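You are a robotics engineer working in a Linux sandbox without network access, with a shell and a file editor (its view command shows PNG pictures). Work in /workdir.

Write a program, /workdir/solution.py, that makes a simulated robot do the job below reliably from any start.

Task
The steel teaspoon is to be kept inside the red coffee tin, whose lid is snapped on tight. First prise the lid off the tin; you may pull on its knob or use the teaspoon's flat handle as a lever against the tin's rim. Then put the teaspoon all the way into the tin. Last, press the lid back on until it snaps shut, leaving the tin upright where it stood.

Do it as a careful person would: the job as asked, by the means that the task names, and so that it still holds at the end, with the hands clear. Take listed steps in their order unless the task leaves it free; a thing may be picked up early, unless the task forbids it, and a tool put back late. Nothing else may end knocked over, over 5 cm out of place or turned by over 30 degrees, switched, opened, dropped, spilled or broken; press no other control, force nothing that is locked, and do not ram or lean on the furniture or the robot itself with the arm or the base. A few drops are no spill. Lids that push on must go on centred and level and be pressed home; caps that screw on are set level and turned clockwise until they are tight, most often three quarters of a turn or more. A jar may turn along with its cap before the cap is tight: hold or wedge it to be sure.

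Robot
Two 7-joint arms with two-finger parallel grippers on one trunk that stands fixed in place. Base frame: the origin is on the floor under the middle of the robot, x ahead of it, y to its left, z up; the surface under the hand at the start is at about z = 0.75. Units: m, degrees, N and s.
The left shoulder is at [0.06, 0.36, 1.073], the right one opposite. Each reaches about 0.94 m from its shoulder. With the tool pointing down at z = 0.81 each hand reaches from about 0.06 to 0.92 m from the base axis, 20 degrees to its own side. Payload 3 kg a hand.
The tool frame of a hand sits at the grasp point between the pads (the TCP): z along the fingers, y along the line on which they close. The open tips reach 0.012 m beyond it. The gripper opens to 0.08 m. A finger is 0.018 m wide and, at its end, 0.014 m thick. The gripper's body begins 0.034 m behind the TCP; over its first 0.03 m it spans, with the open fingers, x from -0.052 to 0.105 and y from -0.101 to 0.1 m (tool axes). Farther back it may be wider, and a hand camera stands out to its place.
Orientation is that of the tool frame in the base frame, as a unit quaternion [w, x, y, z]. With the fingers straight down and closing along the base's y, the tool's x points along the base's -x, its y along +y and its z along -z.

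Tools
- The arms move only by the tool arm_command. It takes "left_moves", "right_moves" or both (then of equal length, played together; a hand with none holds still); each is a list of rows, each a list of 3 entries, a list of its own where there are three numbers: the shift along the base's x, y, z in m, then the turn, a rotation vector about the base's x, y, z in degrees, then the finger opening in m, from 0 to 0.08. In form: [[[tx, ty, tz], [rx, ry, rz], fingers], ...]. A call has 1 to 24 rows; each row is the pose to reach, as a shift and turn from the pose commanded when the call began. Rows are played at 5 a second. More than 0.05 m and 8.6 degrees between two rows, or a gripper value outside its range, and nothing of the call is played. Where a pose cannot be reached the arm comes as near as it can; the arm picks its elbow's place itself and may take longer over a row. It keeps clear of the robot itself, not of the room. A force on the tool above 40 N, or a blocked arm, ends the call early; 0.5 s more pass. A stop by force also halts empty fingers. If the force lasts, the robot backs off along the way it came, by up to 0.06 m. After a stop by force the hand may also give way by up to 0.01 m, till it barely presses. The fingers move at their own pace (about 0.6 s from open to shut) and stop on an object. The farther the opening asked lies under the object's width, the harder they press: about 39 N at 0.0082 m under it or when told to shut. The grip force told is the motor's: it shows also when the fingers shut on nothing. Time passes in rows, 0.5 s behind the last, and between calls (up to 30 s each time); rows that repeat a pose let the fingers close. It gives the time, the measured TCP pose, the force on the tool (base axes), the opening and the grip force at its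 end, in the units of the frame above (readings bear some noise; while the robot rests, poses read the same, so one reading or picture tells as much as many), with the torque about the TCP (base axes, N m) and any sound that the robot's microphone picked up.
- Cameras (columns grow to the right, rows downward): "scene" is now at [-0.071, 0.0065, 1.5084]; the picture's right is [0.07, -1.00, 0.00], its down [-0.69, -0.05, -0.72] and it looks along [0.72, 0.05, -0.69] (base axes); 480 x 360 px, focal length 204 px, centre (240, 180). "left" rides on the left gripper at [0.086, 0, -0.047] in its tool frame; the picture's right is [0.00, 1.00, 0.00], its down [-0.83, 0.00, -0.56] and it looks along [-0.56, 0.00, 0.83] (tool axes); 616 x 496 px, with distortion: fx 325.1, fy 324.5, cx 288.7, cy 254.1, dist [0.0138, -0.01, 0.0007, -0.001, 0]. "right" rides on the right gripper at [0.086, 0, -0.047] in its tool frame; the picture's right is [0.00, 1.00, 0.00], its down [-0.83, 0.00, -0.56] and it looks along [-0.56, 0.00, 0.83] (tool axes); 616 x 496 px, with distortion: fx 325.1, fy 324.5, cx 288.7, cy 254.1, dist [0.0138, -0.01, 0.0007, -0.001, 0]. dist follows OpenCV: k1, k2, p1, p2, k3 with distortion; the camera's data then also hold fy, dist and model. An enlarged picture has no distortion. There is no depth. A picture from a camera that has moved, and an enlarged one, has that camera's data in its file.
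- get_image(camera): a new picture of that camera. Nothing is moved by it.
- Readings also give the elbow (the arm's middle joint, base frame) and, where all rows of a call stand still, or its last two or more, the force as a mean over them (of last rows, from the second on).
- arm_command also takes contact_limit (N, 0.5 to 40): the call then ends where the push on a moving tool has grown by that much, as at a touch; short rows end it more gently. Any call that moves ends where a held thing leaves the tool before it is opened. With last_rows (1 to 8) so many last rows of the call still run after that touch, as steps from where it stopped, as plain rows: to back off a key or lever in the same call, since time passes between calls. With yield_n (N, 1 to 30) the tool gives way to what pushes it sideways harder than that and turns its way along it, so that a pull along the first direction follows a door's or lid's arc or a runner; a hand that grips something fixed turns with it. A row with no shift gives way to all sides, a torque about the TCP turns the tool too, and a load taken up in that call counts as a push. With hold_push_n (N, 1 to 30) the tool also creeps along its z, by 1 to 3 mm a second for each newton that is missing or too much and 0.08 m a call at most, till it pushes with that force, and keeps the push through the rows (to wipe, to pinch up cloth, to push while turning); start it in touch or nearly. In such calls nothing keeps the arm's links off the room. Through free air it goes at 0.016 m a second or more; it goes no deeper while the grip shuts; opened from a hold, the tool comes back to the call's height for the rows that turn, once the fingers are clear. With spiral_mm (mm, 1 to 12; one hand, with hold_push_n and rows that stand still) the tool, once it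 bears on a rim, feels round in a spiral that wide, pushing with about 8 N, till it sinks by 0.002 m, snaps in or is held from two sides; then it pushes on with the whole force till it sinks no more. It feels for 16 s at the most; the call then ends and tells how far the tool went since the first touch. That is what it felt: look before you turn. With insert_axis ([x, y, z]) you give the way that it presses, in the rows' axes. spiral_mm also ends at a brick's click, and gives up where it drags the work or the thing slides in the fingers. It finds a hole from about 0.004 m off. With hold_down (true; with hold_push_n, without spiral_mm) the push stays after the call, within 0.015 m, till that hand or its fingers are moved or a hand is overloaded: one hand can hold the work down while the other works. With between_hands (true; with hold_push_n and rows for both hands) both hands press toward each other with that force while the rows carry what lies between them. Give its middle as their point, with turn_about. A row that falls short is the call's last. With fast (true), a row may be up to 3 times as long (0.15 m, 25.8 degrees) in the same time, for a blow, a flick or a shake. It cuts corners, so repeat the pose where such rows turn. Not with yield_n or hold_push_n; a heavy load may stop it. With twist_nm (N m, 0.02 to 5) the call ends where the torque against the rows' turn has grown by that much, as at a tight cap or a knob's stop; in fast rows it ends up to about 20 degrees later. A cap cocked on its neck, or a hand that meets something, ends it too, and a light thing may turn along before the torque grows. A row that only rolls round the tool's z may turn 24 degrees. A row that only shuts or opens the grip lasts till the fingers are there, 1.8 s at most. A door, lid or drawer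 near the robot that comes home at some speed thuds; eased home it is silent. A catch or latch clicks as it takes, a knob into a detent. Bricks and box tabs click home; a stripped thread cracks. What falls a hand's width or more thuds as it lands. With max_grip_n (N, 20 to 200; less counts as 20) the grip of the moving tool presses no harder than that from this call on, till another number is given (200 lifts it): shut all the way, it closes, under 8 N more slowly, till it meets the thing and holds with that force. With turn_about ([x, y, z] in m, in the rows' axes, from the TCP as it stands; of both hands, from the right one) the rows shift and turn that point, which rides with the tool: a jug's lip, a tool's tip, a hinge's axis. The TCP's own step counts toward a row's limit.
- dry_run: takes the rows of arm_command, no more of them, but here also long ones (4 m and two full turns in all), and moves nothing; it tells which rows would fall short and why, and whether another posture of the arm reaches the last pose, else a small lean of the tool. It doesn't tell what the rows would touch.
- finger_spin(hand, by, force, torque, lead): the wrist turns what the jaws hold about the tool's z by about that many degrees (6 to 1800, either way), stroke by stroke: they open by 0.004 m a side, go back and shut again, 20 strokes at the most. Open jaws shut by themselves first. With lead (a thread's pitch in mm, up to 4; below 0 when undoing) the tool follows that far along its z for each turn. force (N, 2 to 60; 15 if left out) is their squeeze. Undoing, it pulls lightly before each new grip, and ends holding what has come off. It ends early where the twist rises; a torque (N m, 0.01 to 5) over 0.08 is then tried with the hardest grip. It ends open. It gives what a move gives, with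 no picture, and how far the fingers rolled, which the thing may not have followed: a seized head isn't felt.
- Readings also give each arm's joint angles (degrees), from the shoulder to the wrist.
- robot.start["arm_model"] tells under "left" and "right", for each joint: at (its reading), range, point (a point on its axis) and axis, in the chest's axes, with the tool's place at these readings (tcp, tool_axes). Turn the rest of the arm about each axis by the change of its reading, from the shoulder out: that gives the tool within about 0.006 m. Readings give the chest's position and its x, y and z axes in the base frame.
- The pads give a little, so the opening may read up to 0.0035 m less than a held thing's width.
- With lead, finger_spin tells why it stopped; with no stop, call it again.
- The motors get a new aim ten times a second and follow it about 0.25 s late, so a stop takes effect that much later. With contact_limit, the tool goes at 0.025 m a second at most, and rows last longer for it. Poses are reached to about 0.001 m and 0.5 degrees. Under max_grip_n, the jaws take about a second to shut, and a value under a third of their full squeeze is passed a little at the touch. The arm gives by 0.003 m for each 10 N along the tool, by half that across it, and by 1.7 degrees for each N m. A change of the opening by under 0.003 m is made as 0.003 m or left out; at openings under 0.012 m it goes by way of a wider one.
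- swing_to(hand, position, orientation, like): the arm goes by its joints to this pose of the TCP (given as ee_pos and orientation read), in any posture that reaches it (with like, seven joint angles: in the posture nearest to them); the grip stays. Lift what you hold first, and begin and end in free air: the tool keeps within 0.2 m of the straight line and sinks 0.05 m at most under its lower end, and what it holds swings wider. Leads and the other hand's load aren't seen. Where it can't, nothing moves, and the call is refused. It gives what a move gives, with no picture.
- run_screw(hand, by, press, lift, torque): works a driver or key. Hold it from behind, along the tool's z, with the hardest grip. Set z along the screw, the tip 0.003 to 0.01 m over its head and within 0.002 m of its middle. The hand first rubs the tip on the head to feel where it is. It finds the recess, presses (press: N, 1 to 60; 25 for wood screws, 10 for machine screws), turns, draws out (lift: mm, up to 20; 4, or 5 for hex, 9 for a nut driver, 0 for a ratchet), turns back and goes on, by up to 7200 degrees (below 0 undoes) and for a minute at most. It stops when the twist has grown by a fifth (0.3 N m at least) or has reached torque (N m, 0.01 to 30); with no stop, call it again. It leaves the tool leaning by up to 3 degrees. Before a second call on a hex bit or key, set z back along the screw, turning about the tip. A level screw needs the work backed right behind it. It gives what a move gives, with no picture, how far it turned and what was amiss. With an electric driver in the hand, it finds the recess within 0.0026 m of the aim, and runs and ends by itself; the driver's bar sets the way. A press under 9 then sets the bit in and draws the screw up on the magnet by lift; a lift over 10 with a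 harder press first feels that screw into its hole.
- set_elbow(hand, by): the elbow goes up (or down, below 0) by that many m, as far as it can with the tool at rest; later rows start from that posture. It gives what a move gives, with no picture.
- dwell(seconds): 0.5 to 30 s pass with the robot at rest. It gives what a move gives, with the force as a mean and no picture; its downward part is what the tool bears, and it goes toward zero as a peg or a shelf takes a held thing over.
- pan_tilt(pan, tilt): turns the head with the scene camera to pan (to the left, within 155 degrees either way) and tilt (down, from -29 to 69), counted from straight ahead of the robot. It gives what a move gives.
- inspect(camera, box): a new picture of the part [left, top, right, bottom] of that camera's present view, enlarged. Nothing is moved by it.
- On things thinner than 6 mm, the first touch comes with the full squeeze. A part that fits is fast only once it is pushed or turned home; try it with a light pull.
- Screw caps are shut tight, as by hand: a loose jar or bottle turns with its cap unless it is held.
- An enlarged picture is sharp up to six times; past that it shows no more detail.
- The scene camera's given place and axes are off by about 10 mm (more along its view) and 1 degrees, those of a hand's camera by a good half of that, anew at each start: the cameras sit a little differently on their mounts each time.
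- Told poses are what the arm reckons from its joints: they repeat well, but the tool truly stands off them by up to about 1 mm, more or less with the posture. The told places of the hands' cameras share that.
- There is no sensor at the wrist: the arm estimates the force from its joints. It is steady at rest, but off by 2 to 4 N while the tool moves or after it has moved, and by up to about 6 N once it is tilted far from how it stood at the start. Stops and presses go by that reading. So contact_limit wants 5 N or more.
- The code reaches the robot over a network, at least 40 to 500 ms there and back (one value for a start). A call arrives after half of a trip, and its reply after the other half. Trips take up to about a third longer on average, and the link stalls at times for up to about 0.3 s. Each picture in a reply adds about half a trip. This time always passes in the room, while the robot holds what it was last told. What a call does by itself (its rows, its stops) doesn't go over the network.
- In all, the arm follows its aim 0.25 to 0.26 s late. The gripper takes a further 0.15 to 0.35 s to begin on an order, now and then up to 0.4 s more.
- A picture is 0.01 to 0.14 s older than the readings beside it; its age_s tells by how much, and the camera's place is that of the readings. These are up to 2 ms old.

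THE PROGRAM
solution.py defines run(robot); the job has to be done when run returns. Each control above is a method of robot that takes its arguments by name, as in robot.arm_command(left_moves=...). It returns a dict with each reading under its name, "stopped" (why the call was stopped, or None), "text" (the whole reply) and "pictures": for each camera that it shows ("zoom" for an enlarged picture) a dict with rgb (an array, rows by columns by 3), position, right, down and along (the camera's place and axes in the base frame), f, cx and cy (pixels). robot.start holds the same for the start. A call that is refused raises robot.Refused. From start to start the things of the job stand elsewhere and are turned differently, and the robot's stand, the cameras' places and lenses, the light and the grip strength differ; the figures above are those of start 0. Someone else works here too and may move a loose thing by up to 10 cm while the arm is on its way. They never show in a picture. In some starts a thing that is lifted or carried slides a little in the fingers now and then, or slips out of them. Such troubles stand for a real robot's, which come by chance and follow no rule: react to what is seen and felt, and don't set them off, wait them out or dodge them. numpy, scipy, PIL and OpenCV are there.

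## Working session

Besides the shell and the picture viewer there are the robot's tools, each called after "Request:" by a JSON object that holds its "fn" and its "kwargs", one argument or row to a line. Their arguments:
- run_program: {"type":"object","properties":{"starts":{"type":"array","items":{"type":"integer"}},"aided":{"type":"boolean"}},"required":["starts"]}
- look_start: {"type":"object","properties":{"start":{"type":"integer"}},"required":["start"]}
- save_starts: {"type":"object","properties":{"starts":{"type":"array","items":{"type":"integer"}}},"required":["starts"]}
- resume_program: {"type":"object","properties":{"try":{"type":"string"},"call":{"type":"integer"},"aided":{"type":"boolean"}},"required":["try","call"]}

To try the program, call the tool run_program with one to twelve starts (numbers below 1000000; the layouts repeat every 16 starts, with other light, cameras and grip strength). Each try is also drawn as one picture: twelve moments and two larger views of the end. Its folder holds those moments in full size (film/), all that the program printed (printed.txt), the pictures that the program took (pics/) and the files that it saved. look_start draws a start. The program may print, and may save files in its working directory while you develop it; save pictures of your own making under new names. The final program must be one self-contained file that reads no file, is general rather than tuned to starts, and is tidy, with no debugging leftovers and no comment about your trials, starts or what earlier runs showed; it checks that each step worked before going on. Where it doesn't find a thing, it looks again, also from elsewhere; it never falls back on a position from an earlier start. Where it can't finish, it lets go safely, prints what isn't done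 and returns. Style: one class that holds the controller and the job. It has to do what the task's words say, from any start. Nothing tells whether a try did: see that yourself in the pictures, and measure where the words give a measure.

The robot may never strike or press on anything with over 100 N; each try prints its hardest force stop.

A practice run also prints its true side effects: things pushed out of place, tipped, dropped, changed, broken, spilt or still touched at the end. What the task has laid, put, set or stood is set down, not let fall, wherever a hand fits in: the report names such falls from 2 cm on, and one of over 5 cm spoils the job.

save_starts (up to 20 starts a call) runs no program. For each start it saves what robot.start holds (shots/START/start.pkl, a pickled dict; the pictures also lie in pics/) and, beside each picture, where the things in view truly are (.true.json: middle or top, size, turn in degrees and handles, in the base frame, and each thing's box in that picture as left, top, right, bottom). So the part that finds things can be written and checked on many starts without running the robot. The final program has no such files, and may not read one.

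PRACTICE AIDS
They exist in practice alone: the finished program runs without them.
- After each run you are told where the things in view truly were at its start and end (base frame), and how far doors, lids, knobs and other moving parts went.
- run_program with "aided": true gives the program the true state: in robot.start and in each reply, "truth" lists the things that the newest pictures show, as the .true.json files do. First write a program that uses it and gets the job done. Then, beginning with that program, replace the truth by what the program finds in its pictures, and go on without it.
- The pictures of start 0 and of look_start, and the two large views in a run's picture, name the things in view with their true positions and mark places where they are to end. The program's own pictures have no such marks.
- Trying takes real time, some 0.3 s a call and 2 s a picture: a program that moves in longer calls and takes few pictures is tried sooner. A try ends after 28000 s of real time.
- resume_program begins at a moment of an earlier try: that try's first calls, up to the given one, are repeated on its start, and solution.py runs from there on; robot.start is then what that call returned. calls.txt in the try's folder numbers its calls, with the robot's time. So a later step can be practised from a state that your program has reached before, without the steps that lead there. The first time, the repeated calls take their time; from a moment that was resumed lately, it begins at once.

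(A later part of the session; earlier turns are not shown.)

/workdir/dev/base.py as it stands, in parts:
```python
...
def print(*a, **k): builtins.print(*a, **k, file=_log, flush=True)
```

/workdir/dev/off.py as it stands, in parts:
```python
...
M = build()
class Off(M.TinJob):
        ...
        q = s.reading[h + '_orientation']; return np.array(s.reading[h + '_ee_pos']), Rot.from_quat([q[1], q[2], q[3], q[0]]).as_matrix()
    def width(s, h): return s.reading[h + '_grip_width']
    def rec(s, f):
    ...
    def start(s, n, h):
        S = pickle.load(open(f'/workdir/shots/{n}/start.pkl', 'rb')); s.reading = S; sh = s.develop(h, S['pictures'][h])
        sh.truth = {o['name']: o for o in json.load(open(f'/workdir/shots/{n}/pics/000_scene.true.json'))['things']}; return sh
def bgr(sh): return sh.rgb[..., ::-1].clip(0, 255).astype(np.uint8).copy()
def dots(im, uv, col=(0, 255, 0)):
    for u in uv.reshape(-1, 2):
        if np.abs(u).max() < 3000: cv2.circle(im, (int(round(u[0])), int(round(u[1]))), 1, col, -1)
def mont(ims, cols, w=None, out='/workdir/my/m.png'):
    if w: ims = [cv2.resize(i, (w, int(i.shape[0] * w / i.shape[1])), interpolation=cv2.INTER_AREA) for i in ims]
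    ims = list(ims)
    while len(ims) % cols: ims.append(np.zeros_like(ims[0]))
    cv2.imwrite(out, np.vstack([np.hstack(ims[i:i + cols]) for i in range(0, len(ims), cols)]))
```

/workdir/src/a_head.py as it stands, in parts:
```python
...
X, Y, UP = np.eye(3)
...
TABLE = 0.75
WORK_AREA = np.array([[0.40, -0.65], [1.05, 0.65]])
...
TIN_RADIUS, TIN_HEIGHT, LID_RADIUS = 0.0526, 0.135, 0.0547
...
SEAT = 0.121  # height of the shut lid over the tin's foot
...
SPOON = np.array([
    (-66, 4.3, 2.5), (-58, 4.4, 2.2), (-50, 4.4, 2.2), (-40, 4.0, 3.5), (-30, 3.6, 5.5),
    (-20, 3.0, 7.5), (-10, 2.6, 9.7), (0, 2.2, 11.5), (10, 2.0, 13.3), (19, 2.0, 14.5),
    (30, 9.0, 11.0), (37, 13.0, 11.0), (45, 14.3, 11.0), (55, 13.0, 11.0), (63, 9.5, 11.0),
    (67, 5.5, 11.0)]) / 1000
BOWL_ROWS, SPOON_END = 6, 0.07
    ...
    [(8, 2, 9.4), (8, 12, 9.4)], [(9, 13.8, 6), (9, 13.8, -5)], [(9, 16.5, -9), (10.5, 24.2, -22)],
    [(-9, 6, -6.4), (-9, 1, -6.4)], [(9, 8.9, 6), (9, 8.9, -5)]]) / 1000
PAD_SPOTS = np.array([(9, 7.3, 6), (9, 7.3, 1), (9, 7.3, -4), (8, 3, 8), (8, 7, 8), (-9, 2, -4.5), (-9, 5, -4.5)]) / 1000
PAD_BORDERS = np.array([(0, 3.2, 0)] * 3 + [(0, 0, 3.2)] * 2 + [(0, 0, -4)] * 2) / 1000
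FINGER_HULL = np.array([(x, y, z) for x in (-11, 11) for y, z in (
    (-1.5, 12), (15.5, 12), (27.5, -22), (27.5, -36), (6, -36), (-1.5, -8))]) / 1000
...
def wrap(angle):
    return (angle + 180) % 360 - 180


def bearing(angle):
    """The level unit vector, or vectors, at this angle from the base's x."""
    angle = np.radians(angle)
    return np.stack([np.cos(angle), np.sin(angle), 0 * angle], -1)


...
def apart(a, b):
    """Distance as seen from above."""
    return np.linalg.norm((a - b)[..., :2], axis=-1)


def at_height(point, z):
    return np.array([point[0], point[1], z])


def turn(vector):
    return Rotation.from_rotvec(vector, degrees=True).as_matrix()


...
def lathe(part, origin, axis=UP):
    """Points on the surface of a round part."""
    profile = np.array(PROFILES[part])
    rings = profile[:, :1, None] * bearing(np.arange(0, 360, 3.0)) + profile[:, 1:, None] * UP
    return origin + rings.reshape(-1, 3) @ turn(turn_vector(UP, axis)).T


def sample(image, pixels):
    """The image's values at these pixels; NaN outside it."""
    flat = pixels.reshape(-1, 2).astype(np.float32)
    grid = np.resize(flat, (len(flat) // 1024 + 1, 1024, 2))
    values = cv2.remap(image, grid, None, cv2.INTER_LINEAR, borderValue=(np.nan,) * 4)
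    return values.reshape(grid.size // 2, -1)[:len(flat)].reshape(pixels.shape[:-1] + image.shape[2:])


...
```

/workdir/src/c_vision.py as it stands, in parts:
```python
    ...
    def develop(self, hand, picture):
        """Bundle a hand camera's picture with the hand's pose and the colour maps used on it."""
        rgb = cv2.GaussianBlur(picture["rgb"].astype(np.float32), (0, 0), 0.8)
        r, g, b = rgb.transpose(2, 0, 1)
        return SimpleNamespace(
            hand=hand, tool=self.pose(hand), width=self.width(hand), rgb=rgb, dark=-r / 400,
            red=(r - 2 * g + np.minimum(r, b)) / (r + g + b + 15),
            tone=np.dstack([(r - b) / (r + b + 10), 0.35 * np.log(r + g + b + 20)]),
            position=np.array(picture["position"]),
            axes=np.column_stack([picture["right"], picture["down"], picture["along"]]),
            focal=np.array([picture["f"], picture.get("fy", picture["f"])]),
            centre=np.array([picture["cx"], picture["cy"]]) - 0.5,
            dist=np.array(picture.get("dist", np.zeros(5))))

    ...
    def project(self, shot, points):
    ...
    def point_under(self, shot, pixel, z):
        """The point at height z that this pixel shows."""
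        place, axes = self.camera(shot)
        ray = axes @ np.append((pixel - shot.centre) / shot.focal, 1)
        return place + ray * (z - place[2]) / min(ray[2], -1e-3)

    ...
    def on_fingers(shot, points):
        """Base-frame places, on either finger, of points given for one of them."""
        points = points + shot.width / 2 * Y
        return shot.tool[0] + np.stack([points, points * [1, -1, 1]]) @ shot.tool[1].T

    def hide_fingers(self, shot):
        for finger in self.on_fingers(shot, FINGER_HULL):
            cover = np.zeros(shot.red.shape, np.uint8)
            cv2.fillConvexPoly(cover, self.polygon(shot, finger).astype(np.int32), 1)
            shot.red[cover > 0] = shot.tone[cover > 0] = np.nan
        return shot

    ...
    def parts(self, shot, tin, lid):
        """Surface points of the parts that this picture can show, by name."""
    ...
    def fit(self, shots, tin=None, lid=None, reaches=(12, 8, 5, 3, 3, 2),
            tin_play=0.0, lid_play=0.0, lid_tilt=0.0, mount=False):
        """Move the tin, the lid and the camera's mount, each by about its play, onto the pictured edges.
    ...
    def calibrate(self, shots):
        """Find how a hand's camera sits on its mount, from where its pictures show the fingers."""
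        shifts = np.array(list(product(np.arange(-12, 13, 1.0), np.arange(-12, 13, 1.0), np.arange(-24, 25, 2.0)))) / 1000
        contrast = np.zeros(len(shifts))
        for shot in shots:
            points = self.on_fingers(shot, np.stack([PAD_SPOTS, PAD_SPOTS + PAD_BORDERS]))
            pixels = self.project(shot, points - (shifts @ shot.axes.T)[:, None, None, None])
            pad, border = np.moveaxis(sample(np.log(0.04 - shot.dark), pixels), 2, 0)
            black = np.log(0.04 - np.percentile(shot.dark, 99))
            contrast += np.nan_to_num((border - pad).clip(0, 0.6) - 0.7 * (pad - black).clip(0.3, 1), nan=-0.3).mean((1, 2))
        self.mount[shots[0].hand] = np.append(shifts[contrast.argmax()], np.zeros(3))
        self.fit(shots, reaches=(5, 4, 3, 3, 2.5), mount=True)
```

View /workdir/my/m.png

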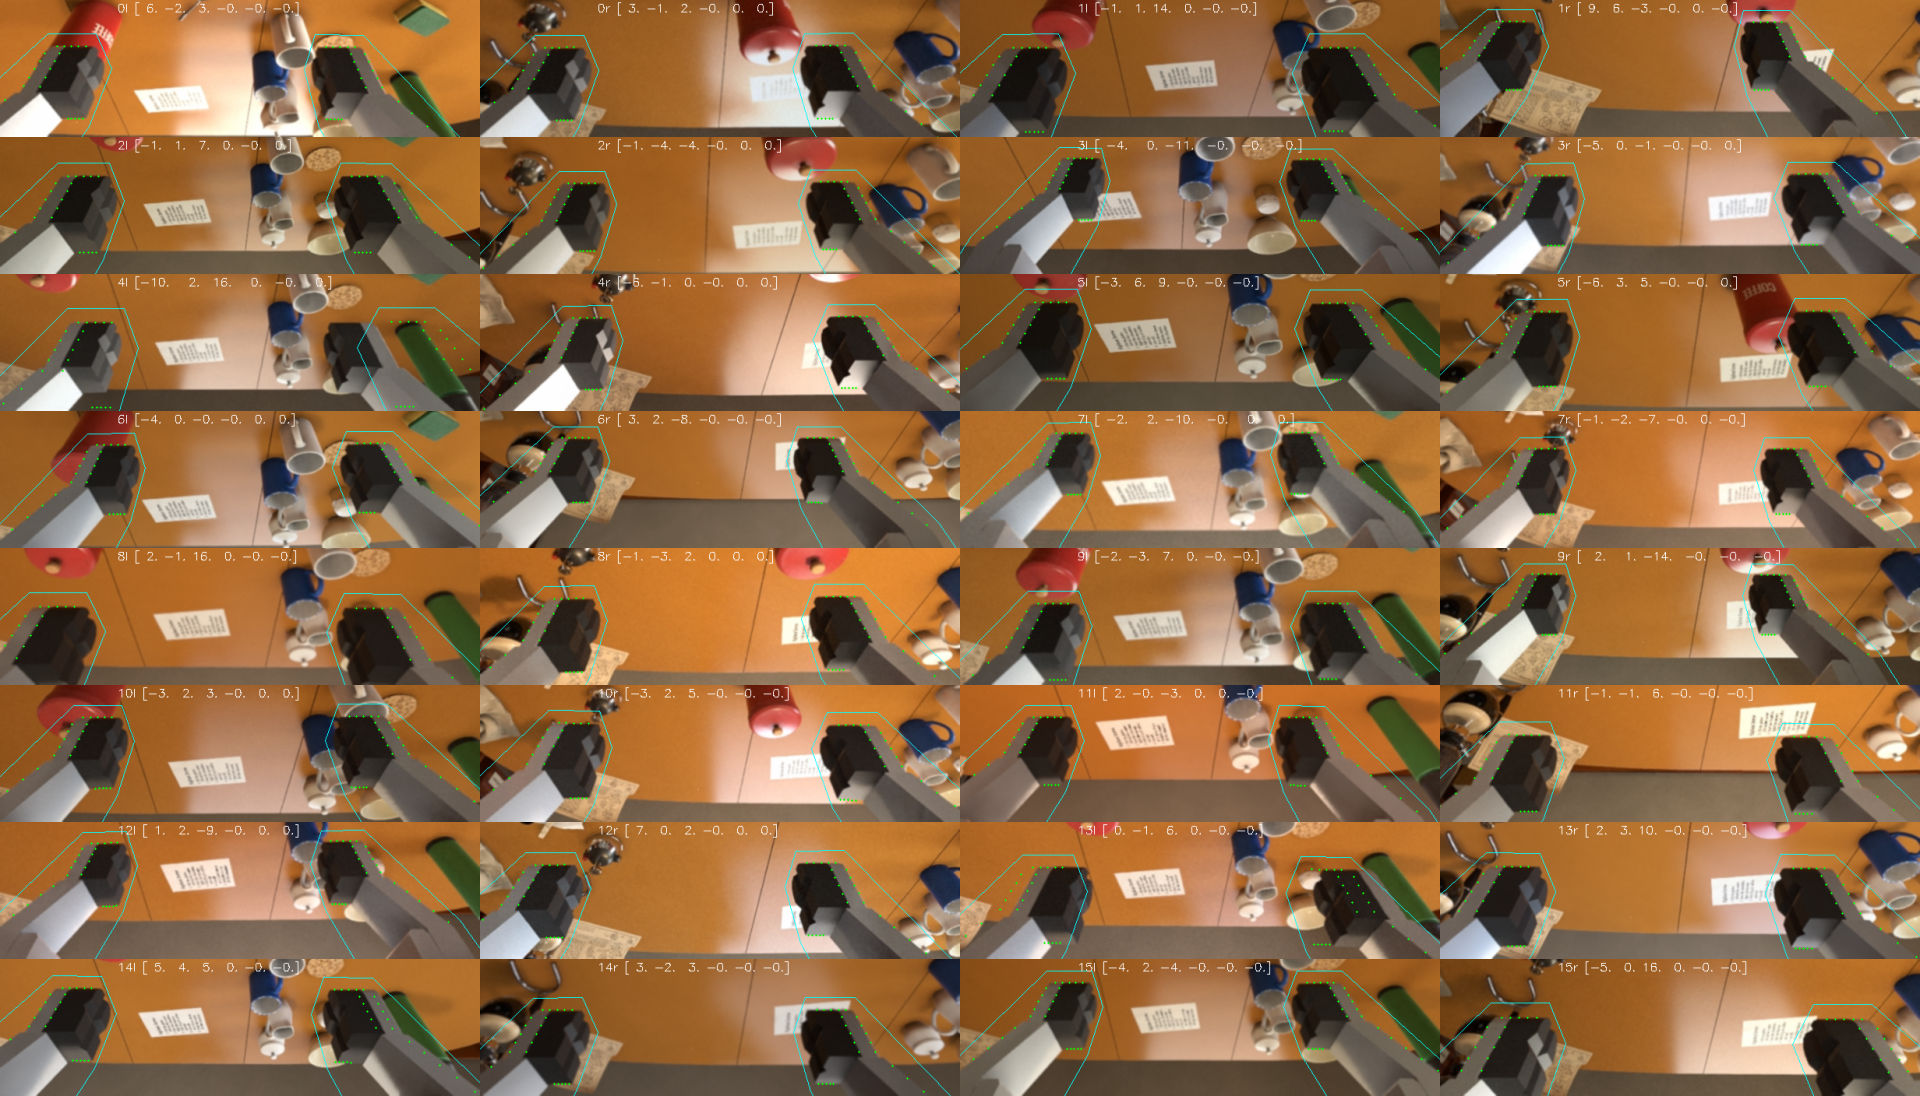

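```bash
cd /workdir/dev && cat > t2.py <<'E'
from off import *
ims=[]
for n,h in ((4,'left'),(13,'left'),(14,'left'),(9,'left')):
    o=Off(); sh=o.start(n,h); o.calibrate([sh]); im=cv2.resize(bgr(sh),None,fx=3,fy=3,interpolation=cv2.INTER_CUBIC)
    uv=o.project(sh,o.on_fingers(sh,np.stack([M.PAD_SPOTS,M.PAD_SPOTS+M.PAD_BORDERS])))*3+1
    dots(im,uv[:,0]); dots(im,uv[:,1],(0,0,255)); ims.append(im[1080:]); print(o.mount[h], np.percentile(-sh.dark*400,1))
mont(ims,1)
E
python3 t2.py
```

```text
[-0.0098  0.0018  0.0157  0.0147 -0.0525  0.2042] 32.53641
[ 0.0004 -0.0012  0.0058  0.034  -0.1384 -0.4376] 32.427593
[ 0.0048  0.0044  0.0047  0.0088 -0.2017 -0.3773] 29.321497
[-0.0022 -0.0031  0.007   0.0477 -0.0503 -0.014 ] 25.819445
```

View /workdir/my/m.png

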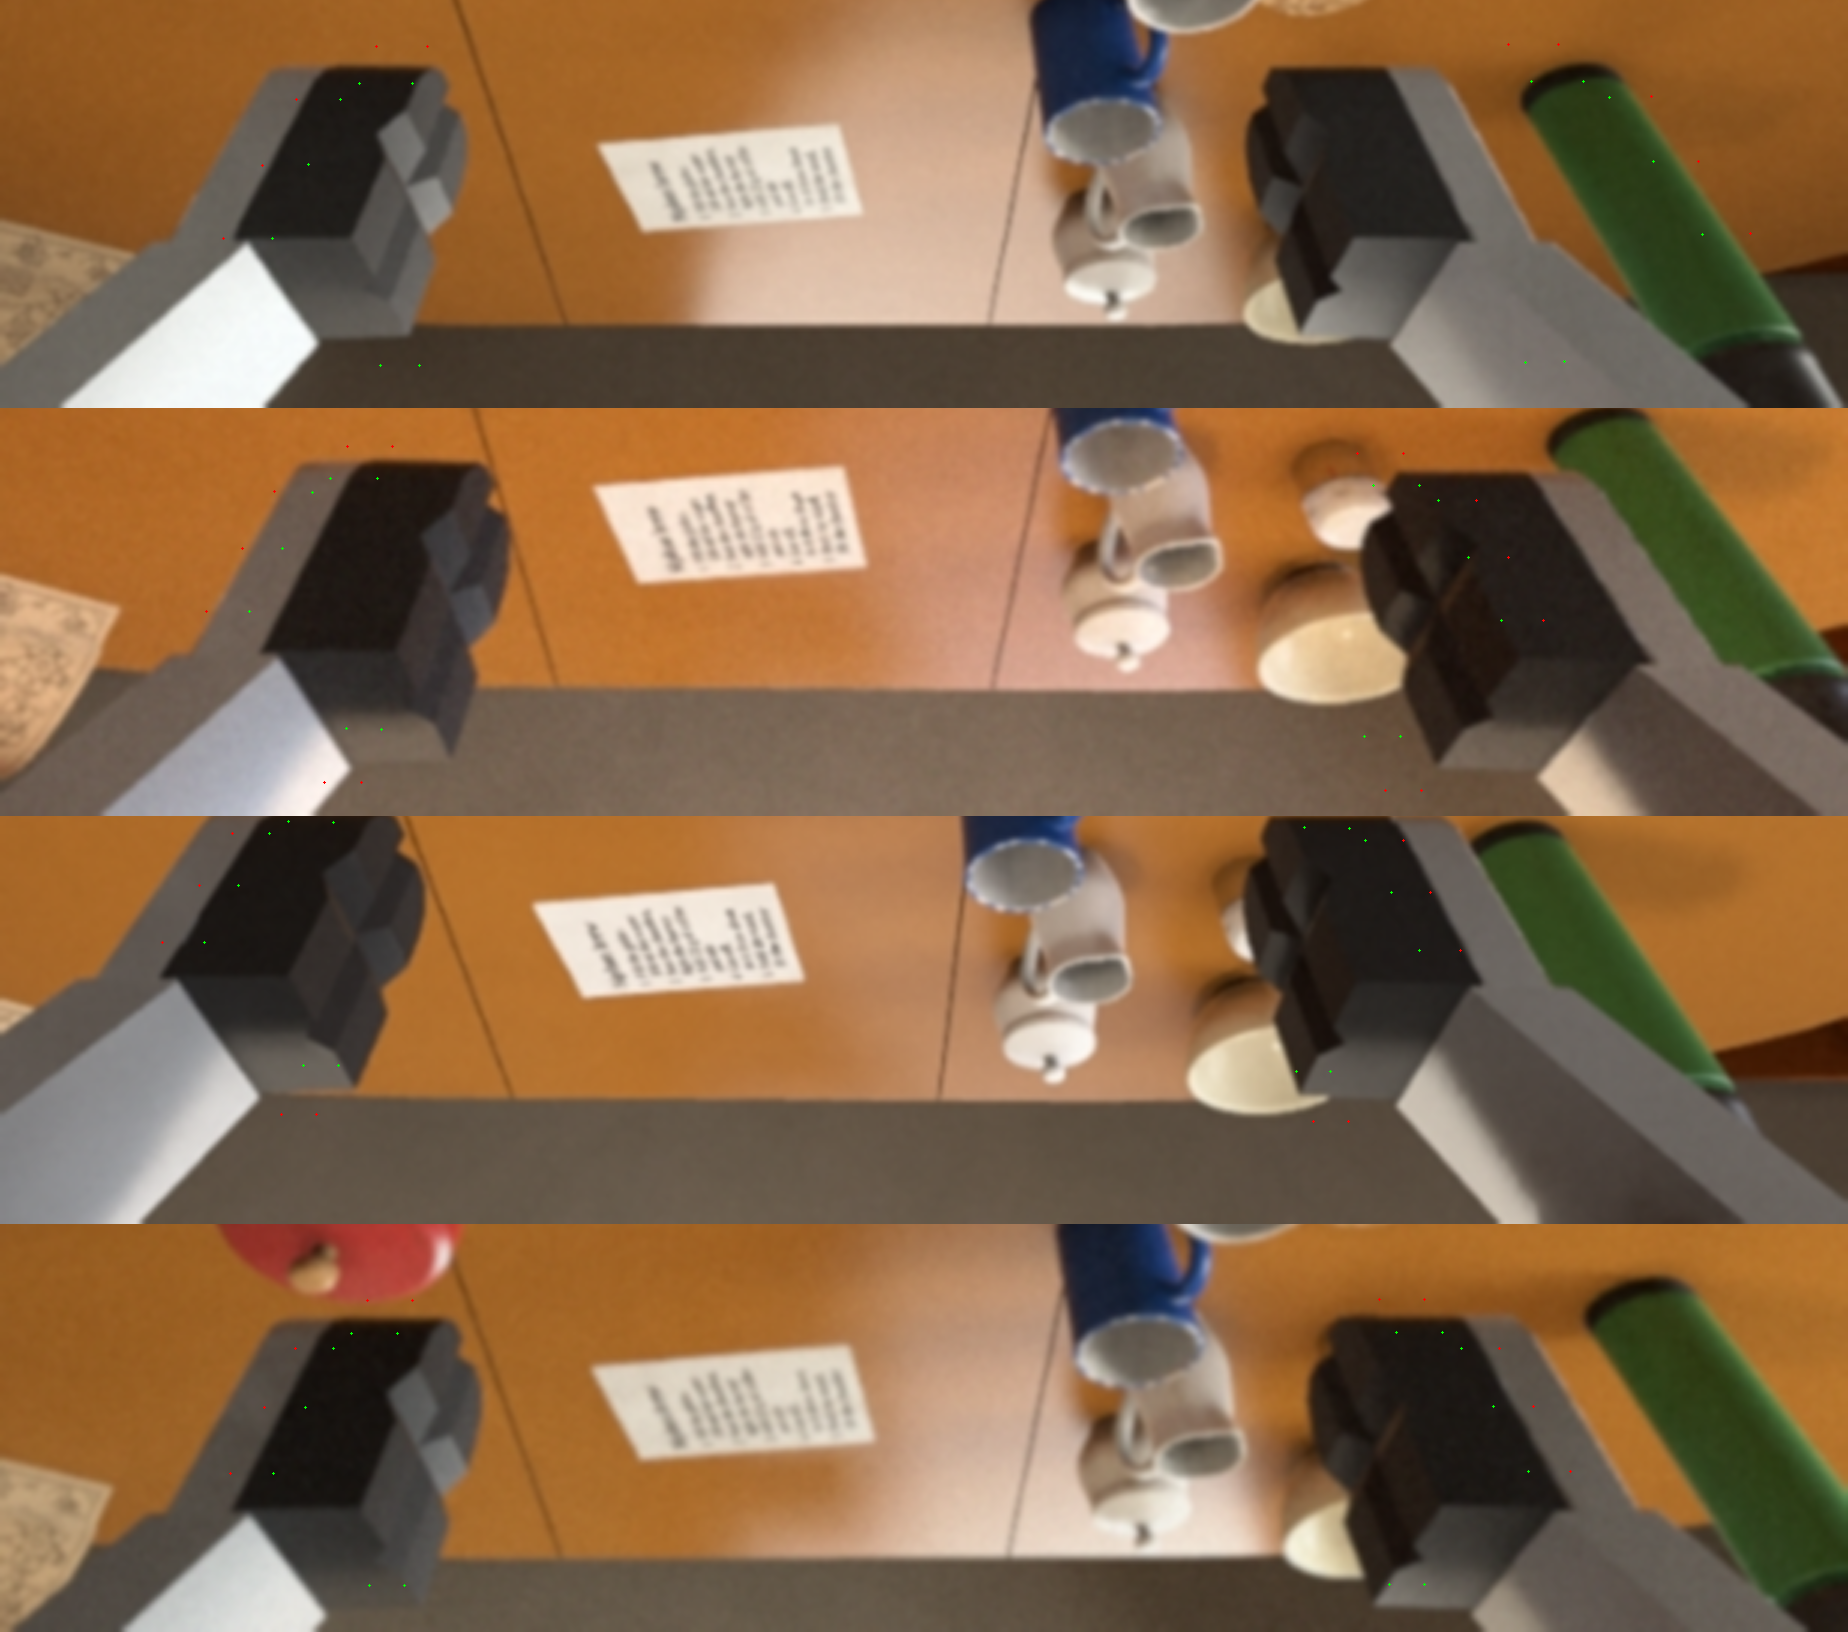

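```bash
cd /workdir && python3 - <<'E'
p='src/a_head.py'; s=open(p).read()
a=s.index('PAD_SPOTS ='); b=s.index('FINGER_HULL =')
s=s[:a]+'''PAD_SPOTS = np.array([(9, 7.9, 6), (9, 7.9, 2), (9, 7.9, -2), (9, 7.9, -5), (8, 3, 8.4), (8, 7, 8.4)]) / 1000
PAD_BORDERS = PAD_SPOTS + 0.0024 * np.array([Y, Y, Y, Y, UP, UP])
'''+s[b:]
s=s.replace("[(-9, 6, -6.4), (-9, 1, -6.4)]","[(9, 8, -6.4), (9, 3, -6.4)]")
open(p,'w').write(s)
p='src/c_vision.py'; s=open(p).read()
s=s.replace("PAD_SPOTS + PAD_BORDERS","PAD_BORDERS").replace("dark=-r / 400","dark=-rgb.max(2) / 400").replace("reaches=(5, 4, 3, 3, 2.5)","reaches=(7, 5, 4, 3, 3, 2.5)")
open(p,'w').write(s)
E
cd dev; sed -i 's/M.PAD_SPOTS+M.PAD_BORDERS/M.PAD_BORDERS/' t2.py; python3 t2.py; python3 t1.py
```

```text
[-0.0007 -0.0043  0.001  -0.0666 -0.0167  0.043 ] 34.58509
[-0.005  -0.0001  0.0089 -0.0124 -0.2466 -0.4138] 34.017456
[ 0.0036  0.0048  0.0064 -0.048  -0.1444 -0.3388] 30.289495
[-0.0022 -0.0032  0.007   0.0013 -0.0496 -0.0201] 27.378017
[0.0799, 0.04, 0.0, 0.0799, 0.0205, 0.0605, 0.0, 0.0799]
7 right 0.1s ref [-1.2 -2.2 -7.  -0.2  0.5 -0.2] fing err [ 0.   0.5  0.7  0.  -0.1  0.1] joint err [-0.1  0.6  0.4  0.1 -0.   0. ] [0.4 0.5]
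7 left 0.1s ref [  0.1   1.5 -11.5  -0.2  -0.3   0.4] fing err [-1.5  0.8  1.8  0.1  0.4 -0.2] joint err [-1.   0.5  0.8  0.1  0.2 -0.1] [0.2 0.9]
11 right 0.1s ref [-1.4 -2.3  6.1 -0.5  0.3 -0.5] fing err [-0.3  0.6 -0.5  0.4  0.2 -0.1] joint err [ 0.3  0.1 -0.3  0.  -0.1 -0.1] [ 1.  -0.2]
11 left 0.0s ref [ 3.  -1.2 -2.6 -0.8 -0.   0.1] fing err [-0.3  1.6  1.1  0.8 -0.   0.3] joint err [ 0.1 -0.   0.5 -0.  -0.   0.2] [1.  0.2]
15 right 0.1s ref [-4.8 -1.  16.8 -0.4  0.2 -0.4] fing err [-0.2  1.  -0.7  0.3 -0.3  0.2] joint err [ 0.7  1.4 -0.3  0.3 -0.3  0.3] [ 0.8 -0. ]
15 left 0.1s ref [-4.1  2.6 -4.3 -0.2  0.   0. ] fing err [ 0.6  0.3  1.6  0.3 -0.3  0. ] joint err [ 1.3 -0.3  0.2  0.  -0.3  0.5] [0.1 0.8]
12 right 0.1s ref [6.4 1.2 1.8 0.6 0.2 0.3] fing err [-0.7 -0.5 -0.2 -0.3  0.3 -0.4] joint err [-0.3 -0.   0.1  0.   0.2 -0.2] [0.4 0.4]
12 left 0.1s ref [ 2.7  1.9 -9.  -0.4 -0.7  1. ] fing err [-1.1  0.4  0.7  0.3  0.8 -0.6] joint err [-0.7 -0.8 -0.5 -0.2  0.2 -0.4] [ 1.1 -0.2]
```

View /workdir/my/m.png

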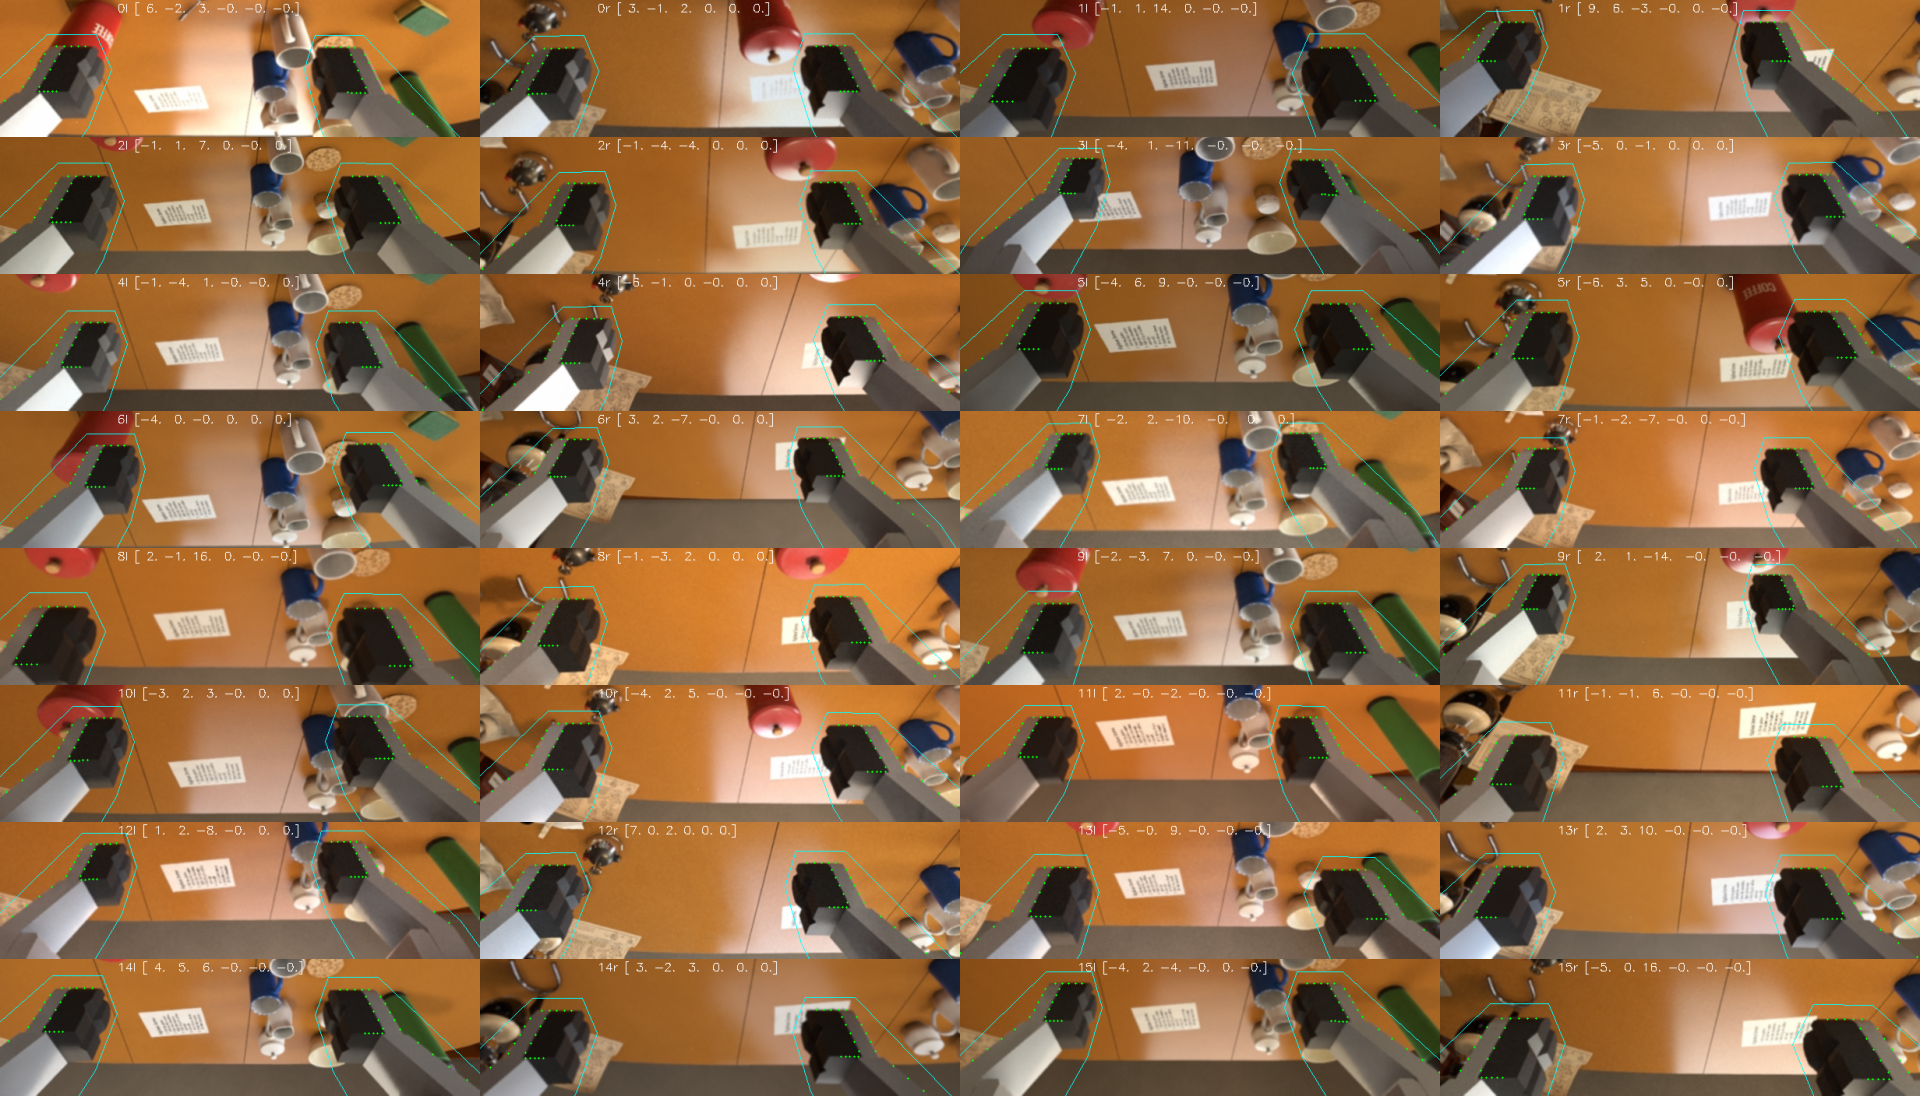

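```bash
cd /workdir && python3 - <<'E'
p='src/c_vision.py'; s=open(p).read()
s=s.replace("shifts = np.array(list(product(np.arange(-12, 13, 1.0), np.arange(-12, 13, 1.0), np.arange(-24, 25, 2.0)))) / 1000","shifts = np.array(list(product(range(-15, 16), repeat=3))) * [0.001, 0.001, 0.002]")
open(p,'w').write(s)
E
cat > src/d_find.py <<'E'
    # ------------------------------------------------------------------ spotting things in one picture

    def likeness(self, shot, name, tin, lid):
        """How well the picture's red agrees with the tin or the lid standing there: 1 at best."""
        polygons = {part: (self.polygon(shot, points) / 2).round().astype(np.int32)
                    for part, points in self.parts(shot, tin, lid).items()}
        red = shot.red[::2, ::2]
        labels = np.zeros(red.shape, np.uint8)
        area = cv2.contourArea(polygons[name])
        cv2.polylines(labels, [polygons[name]], True, 1, int(np.clip(np.sqrt(area) / 4, 4, 30)))
        inner = {"tin": "mouth", "lid": "knob"}[name]
        for part, polygon in polygons.items():
            cv2.fillConvexPoly(labels, polygon, {name: 2, inner: 3}.get(part, 0))
        chosen = (labels > 0) & np.isfinite(red)
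        counts = np.bincount(labels[chosen], minlength=4)
        _, around, body, pale = np.bincount(labels[chosen], ((red[chosen] - 0.07) / 0.1).clip(0, 1), 4) / counts.clip(1)
        if counts[2] + counts[3] < (0.3 if lid is None or name == "lid" else 0.1) * area or counts[1] < 30:
            return 0.0
        return body - around - 0.5 * pale

    def red_patches(self, shot, known=()):
        """Middles of the picture's sizeable red patches outside the known parts, the largest first."""
        mask = (shot.red > 0.16).astype(np.uint8)
        for points in known:
            cv2.fillConvexPoly(mask, self.polygon(shot, points).astype(np.int32), 0)
        mask = cv2.morphologyEx(mask, cv2.MORPH_OPEN, np.ones((7, 7)))
        _, _, stats, middles = cv2.connectedComponentsWithStats(mask)
        order = [i for i in np.argsort(-stats[:, cv2.CC_STAT_AREA]) if i and stats[i, cv2.CC_STAT_AREA] > 300]
        return [middles[i] for i in order if in_work_area(self.point_under(shot, middles[i], TABLE + 0.03))][:4]

    def spot_tin(self, shot, shut):
        """The tin's foot, or None. It is sought with its lid on or off."""
        def lid_on(tin):
            return (tin + SEAT * UP, UP) if shut else None

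        def likeness(tin):
            score = self.likeness(shot, "tin", tin, lid_on(tin))
            return (score + self.likeness(shot, "lid", tin, lid_on(tin))) / 2 if shut else score

        guesses = [at_height(self.point_under(shot, pixel, TABLE + height), TABLE) + shift
                   for pixel in self.red_patches(shot) for height in (0.04, 0.08, 0.12)
                   for shift in (0 * X, *0.02 * bearing(np.arange(0, 360, 60)))]
        guesses = sorted(guesses, key=likeness)[-3:] + ([] if self.tin is None else [self.tin])
        fits = [self.fit([shot], tin, lid_on(tin), tin_play=0.05)[0] for tin in guesses]
        best = max(fits, key=likeness, default=None)
        return best if best is not None and likeness(best) > 0.6 else None

    def spot_lid(self, shot):
        """The lid's place and axis, or None: on the tin, or lying on the table any way up."""
        def likeness(lid):
            return self.likeness(shot, "lid", self.tin, lid)

        lying = []
        for pixel in self.red_patches(shot, [lathe("tin", self.tin)]):
            for tilt, ways in ((0, 1), (45, 8), (90, 12), (152, 8), (180, 1)):
                for way in bearing(np.arange(ways) * 360 / ways):
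                    axis = turn(tilt * way) @ UP
                    lowest = min(lathe(part, 0 * X, axis)[:, 2].min() for part in ("lid", "knob"))
                    middle = self.point_under(shot, pixel, TABLE - lowest + 0.011 * axis[2])
                    lying.append((middle - 0.011 * axis, axis))
        on_tin = [(self.tin + TIN_HEIGHT * UP + [x, y, 0], UP) for x, y in product(np.arange(-0.048, 0.05, 0.008), repeat=2)]
        guesses = sorted(lying, key=likeness)[-6:] + sorted(on_tin, key=likeness)[-2:] + [self.lid]
        fits = [self.fit([shot], self.tin, lid, lid_play=0.01, lid_tilt=10)[1] for lid in guesses]
        best = max(fits, key=likeness)
        return best if likeness(best) > 0.65 else None

    def spoon_likeness(self, shot, spoons):
        """For rows of x, y and yaw: how clearly a spoon lying so stands out from the table, 1 at best."""
        along, half, height = SPOON.T
        across = np.column_stack([-half - 0.005, -0.6 * half, 0 * half, 0.6 * half, half + 0.005])
        local = np.stack(np.broadcast_arrays(along[:, None], across, height[:, None]), -1)
        ends = [[(sign * (SPOON_END + 0.005), y, z) for y in (-0.009, -0.002, 0, 0.002, 0.009)]
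                for sign, z in ((-1, height[0]), (1, height[-1]))]
        local = np.concatenate([local, ends])
        frames = np.stack([bearing(spoons[:, 2]), bearing(spoons[:, 2] + 90), np.tile(UP, (len(spoons), 1))], 1)
        points = np.einsum("ijk,nkl->nijl", local, frames) + (spoons * [1, 1, 0] + TABLE * UP)[:, None, None]
        tone = sample(shot.tone, self.project(shot, points))
        left, steel, right = tone[:, :, :1], tone[:, :, 1:4], tone[:, :, 4:]
        contrast = np.minimum(np.linalg.norm(steel - left, axis=-1), np.linalg.norm(steel - right, axis=-1))
        contrast = np.tanh((contrast - 0.5 * np.linalg.norm(left - right, axis=-1)).clip(0) / 0.25).mean(-1)

        def mean(rows):
            return np.nansum(rows, 1) / np.isfinite(rows).sum(1).clip(rows.shape[1] * 0.6)

        handle, bowl, beyond = np.split(contrast, [len(SPOON) - BOWL_ROWS, len(SPOON)], axis=1)
        return np.sqrt(mean(handle) * mean(bowl)) - 0.15 * mean(beyond)

    def spot_spoon(self, shot):
        """The lying spoon's middle and yaw (toward the bowl), or None."""
        grid = np.array(list(product(*(np.arange(*span, 0.004) for span in WORK_AREA.T), [TABLE + SPOON[-1, 2]])))
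        ring = bearing(np.arange(0, 360, 45))
        inside = sample(shot.tone, self.project(shot, grid[:, None] + 0.007 * ring))
        around = np.median(sample(shot.tone, self.project(shot, grid[:, None] + 0.028 * ring)), 1, keepdims=True)
        blot = np.nan_to_num(np.linalg.norm(inside - around, axis=-1).clip(0, 0.35).mean(1) * (around[:, 0, 0] > 0.2))
        bowls = []
        for i in np.argsort(-blot)[:1500]:
            if blot[i] > 0.12 and len(bowls) < 60 and all(apart(grid[i], bowl) > 0.011 for bowl in bowls):
                bowls.append(grid[i])
        if not bowls:
            return None
        yaws = np.arange(-180, 180, 2.0)
        fans = [np.column_stack([(bowl - 0.047 * bearing(yaws))[:, :2], yaws]) for bowl in bowls]
        spoons = np.array([fan[self.spoon_likeness(shot, fan).argmax()] for fan in fans])
        moves = np.array(list(product((0, -1, 1), repeat=3))) * [0.001, 0.001, 1]
        results = []
        for spoon in spoons[np.argsort(-self.spoon_likeness(shot, spoons))[:5]]:
            for size in (4, 3, 2, 2, 1, 1, 1, 0.5, 0.5):
                scores = self.spoon_likeness(shot, spoon + size * moves)
                spoon = spoon + size * moves[scores.argmax()]
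            results.append((scores.max(), at_height(spoon, TABLE), spoon[2]))
        score, middle, yaw = max(results, key=lambda result: result[0])
        self.note("spoon", score, sorted(round(r[0], 2) for r in results))
        return (middle, yaw) if score > 0.5 else None

E
python3 - <<'E'
p='/workdir/src/a_head.py'; s=open(p).read()
s=s.replace('''def turn(vector):''','''def in_work_area(point):
    return bool(np.all((WORK_AREA[0] < point[:2]) & (point[:2] < WORK_AREA[1])))


def turn(vector):''')
open(p,'w').write(s)
p='/workdir/dev/off.py'; s=open(p).read()
s=s.replace("    def width(s, h)","    def note(s, *a): s.noted = a\n    def width(s, h)")
open(p,'w').write(s)
E
cat > dev/t3.py <<'E'
from off import *
for n in range(16):
    for h in ('left','right'):
        o=Off(); sh=o.start(n,h); o.calibrate([sh]); o.hide_fingers(sh)
        c=np.array(sh.truth['red coffee tin']['centre']); c[2]=0.75; sp=sh.truth['teaspoon']
        t=time.time(); tin=o.spot_tin(sh,True); t1=time.time()-t
        out=f'{n:2d} {h[0]} tin {None if tin is None else ((tin-c)[:2]*1000).round(1)} {t1:.1f}s'
        if tin is not None:
            L=(tin+0.121*M.UP,M.UP); out+=f" like {o.likeness(sh,'tin',tin,L):.2f} {o.likeness(sh,'lid',tin,L):.2f}"
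        t=time.time(); o.noted=None; s=o.spot_spoon(sh); t1=time.time()-t
        uv=o.project(sh,np.array(sp['centre']))
        out+=f" | spoon {None if s is None else (((s[0]-sp['centre'])[:2]*1000).round(1), round(M.wrap(s[1]-sp['yaw']),1))} {t1:.1f}s {o.noted and np.array(o.noted[2])} px {uv.round()}"
        print(out)
E
cd dev; python3 t3.py
```

```text
 0 l tin None 0.2s | spoon (array([0.2, 0. ]), np.float64(2.5)) 0.4s [0.35 0.69 0.69 0.69 0.69] px [249. 326.]
 0 r tin [1.  5.1] 0.1s like 0.94 0.68 | spoon (array([-0.5,  2.7]), np.float64(1.5)) 0.4s [0.42 0.48 0.74 0.74 0.74] px [495. 293.]
 1 l tin [ 1.1 -0.3] 0.1s like 0.93 0.76 | spoon (array([-0.8, -0.4]), np.float64(1.0)) 0.4s [0.43 0.54 0.66 0.88 0.88] px [175. 144.]
 1 r tin [4.3 2.9] 0.1s like 0.95 0.98 | spoon (array([2.1, 0.8]), np.float64(1.0)) 0.4s [0.38 0.76 0.89 0.89 0.89] px [492.  78.]
 2 l tin [3.  1.2] 0.1s like 0.97 0.79 | spoon (array([2.4, 1.1]), np.float64(1.5)) 0.4s [0.51 0.52 0.77 0.77 0.77] px [225. 145.]
 2 r tin [5.2 1.4] 0.2s like 0.96 0.76 | spoon (array([2.9, 0.1]), np.float64(1.5)) 0.4s [0.43 0.53 0.68 0.86 0.86] px [514. 141.]
 3 l tin [-2.2 -2. ] 0.2s like 0.93 0.98 | spoon (array([-3.7, -0.9]), np.float64(-1.0)) 0.4s [0.57 0.59 0.7  0.87 0.87] px [143. 173.]
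 3 r tin [1.9 2.6] 0.1s like 0.93 0.66 | spoon (array([-1.4,  1.6]), np.float64(0.0)) 0.3s [0.55 0.57 0.62 0.77 0.83] px [470. 207.]
 4 l tin [-1.2  3.7] 0.1s like 0.93 0.79 | spoon (array([-2.2,  0.2]), np.float64(0.0)) 0.4s [0.5  0.55 0.69 0.86 0.86] px [201. 161.]
 4 r tin [-1.6 -2. ] 0.1s like 0.97 0.71 | spoon (array([ 128.8, -771.6]), np.float64(62.0)) 0.4s [0.23 0.28 0.37 0.37 0.5 ] px [638. 100.]
 5 l tin [-1.4  1.4] 0.1s like 0.93 0.84 | spoon (array([-1.2, -1.3]), np.float64(178.5)) 0.4s [0.33 0.5  0.58 0.58 0.66] px [155.  34.]
 5 r tin [7.3 2.1] 0.1s like 0.92 0.78 | spoon (array([2.3, 1. ]), np.float64(0.0)) 0.4s [0.26 0.74 0.74 0.85 0.85] px [515. 156.]
 6 l tin None 0.1s | spoon (array([ 1.1, -0. ]), np.float64(0.0)) 0.4s [0.54 0.58 0.88 0.88 0.88] px [207. 175.]
 6 r tin [-2.8  3.4] 0.1s like 0.96 0.73 | spoon (array([-4.7,  2.5]), np.float64(0.5)) 0.4s [0.24 0.28 0.31 0.33 0.9 ] px [575.  49.]
 7 l tin [1.7 1.7] 0.1s like 0.91 0.89 | spoon (array([ 1.1, -0.1]), np.float64(1.5)) 0.4s [0.52 0.64 0.79 0.79 0.79] px [225. 184.]
 7 r tin [ 1.5 -1.7] 0.1s like 0.94 0.67 | spoon (array([ 1.6, -6.1]), np.float64(0.5)) 0.4s [0.53 0.53 0.85 0.85 0.85] px [503. 233.]
 8 l tin [3.9 2.7] 0.1s like 0.95 0.80 | spoon (array([-1.1,  3.5]), np.float64(1.0)) 0.4s [0.54 0.82 0.83 0.83 0.83] px [323. 250.]
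 8 r tin [7.4 3.2] 0.1s like 0.95 0.80 | spoon (array([ 259.7, -839.6]), np.float64(-152.5)) 0.4s [0.39 0.39 0.39 0.53 0.57] px [618. 242.]
 9 l tin [0.9 3.7] 0.1s like 0.93 0.82 | spoon (array([-0.9,  1.8]), np.float64(2.0)) 0.4s [0.59 0.76 0.87 0.87 0.87] px [214. 189.]
 9 r tin [ 1.  -3.4] 0.1s like 0.96 0.82 | spoon (array([ 1.7, -3. ]), np.float64(1.0)) 0.4s [0.57 0.64 0.89 0.89 0.89] px [539. 122.]
10 l tin [4.5 1.9] 0.1s like 0.98 0.98 | spoon (array([2.1, 1.4]), np.float64(-0.5)) 0.4s [0.52 0.88 0.88 0.88 0.88] px [236. 121.]
10 r tin [ 1.5 -0.9] 0.1s like 0.95 0.75 | spoon (array([-0.8, -0.9]), np.float64(-1.5)) 0.4s [0.51 0.53 0.86 0.86 0.86] px [510. 189.]
11 l tin [-4.5  0.6] 0.1s like 0.91 0.80 | spoon None 0.4s [0.22 0.23 0.29 0.3  0.33] px [162.  39.]
11 r tin [-0.1 -1.9] 0.2s like 0.94 0.73 | spoon None 0.3s [0.19 0.21 0.22 0.25 0.32] px [585.  -7.]
12 l tin None 0.1s | spoon (array([-1. ,  2.1]), np.float64(-1.5)) 0.3s [0.38 0.65 0.76 0.76 0.76] px [255.  15.]
12 r tin [3.9 0.5] 0.1s like 0.91 0.75 | spoon (array([3.5, 1.3]), np.float64(-2.0)) 0.3s [0.36 0.36 0.41 0.48 0.57] px [610. 148.]
13 l tin [ 2.4 -5.1] 0.1s like 0.97 0.78 | spoon (array([ 1. , -2.5]), np.float64(-1.0)) 0.4s [0.48 0.69 0.83 0.83 0.83] px [243. 199.]
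13 r tin [ 1.3 -1.3] 0.1s like 0.94 0.76 | spoon (array([ 0.1, -1.5]), np.float64(0.5)) 0.4s [0.44 0.45 0.76 0.87 0.87] px [495. 181.]
14 l tin [3.  1.2] 0.1s like 0.96 0.79 | spoon (array([2. , 0.4]), np.float64(2.0)) 0.4s [0.54 0.54 0.8  0.81 0.81] px [261. 219.]
14 r tin [2.1 3.1] 0.1s like 0.95 0.78 | spoon None 0.4s [0.4  0.42 0.43 0.43 0.44] px [606. 165.]
15 l tin [-1.6  1.9] 0.1s like 0.95 0.84 | spoon (array([-1., -0.]), np.float64(0.0)) 0.3s [0.49 0.58 0.9  0.9  0.9 ] px [259.  82.]
15 r tin [ 0.9 -1.3] 0.1s like 0.96 0.75 | spoon (array([ 549.5, -715.1]), np.float64(73.0)) 0.4s [0.39 0.41 0.43 0.5  0.51] px [626.  53.]
```

```bash
cd /workdir/dev && cat > t4.py <<'E'
from off import *
ims=[]
for n,h in ((5,'left'),(11,'left'),(3,'right')):
    o=Off(); sh=o.start(n,h); o.calibrate([sh]); o.hide_fingers(sh); sp=sh.truth['teaspoon']
    print(o.spoon_likeness(sh,np.array([[*sp['centre'][:2],sp['yaw']]])))
    ims+= [bgr(sh), cv2.cvtColor(np.nan_to_num(sh.tone[...,0]*300).clip(0,255).astype(np.uint8),cv2.COLOR_GRAY2BGR),cv2.cvtColor(np.nan_to_num(sh.red*600+60).clip(0,255).astype(np.uint8),cv2.COLOR_GRAY2BGR)]
mont(ims,3)
E
python3 t4.py
```

```text
[0.8511]
[0.3824]
[0.7497]
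```

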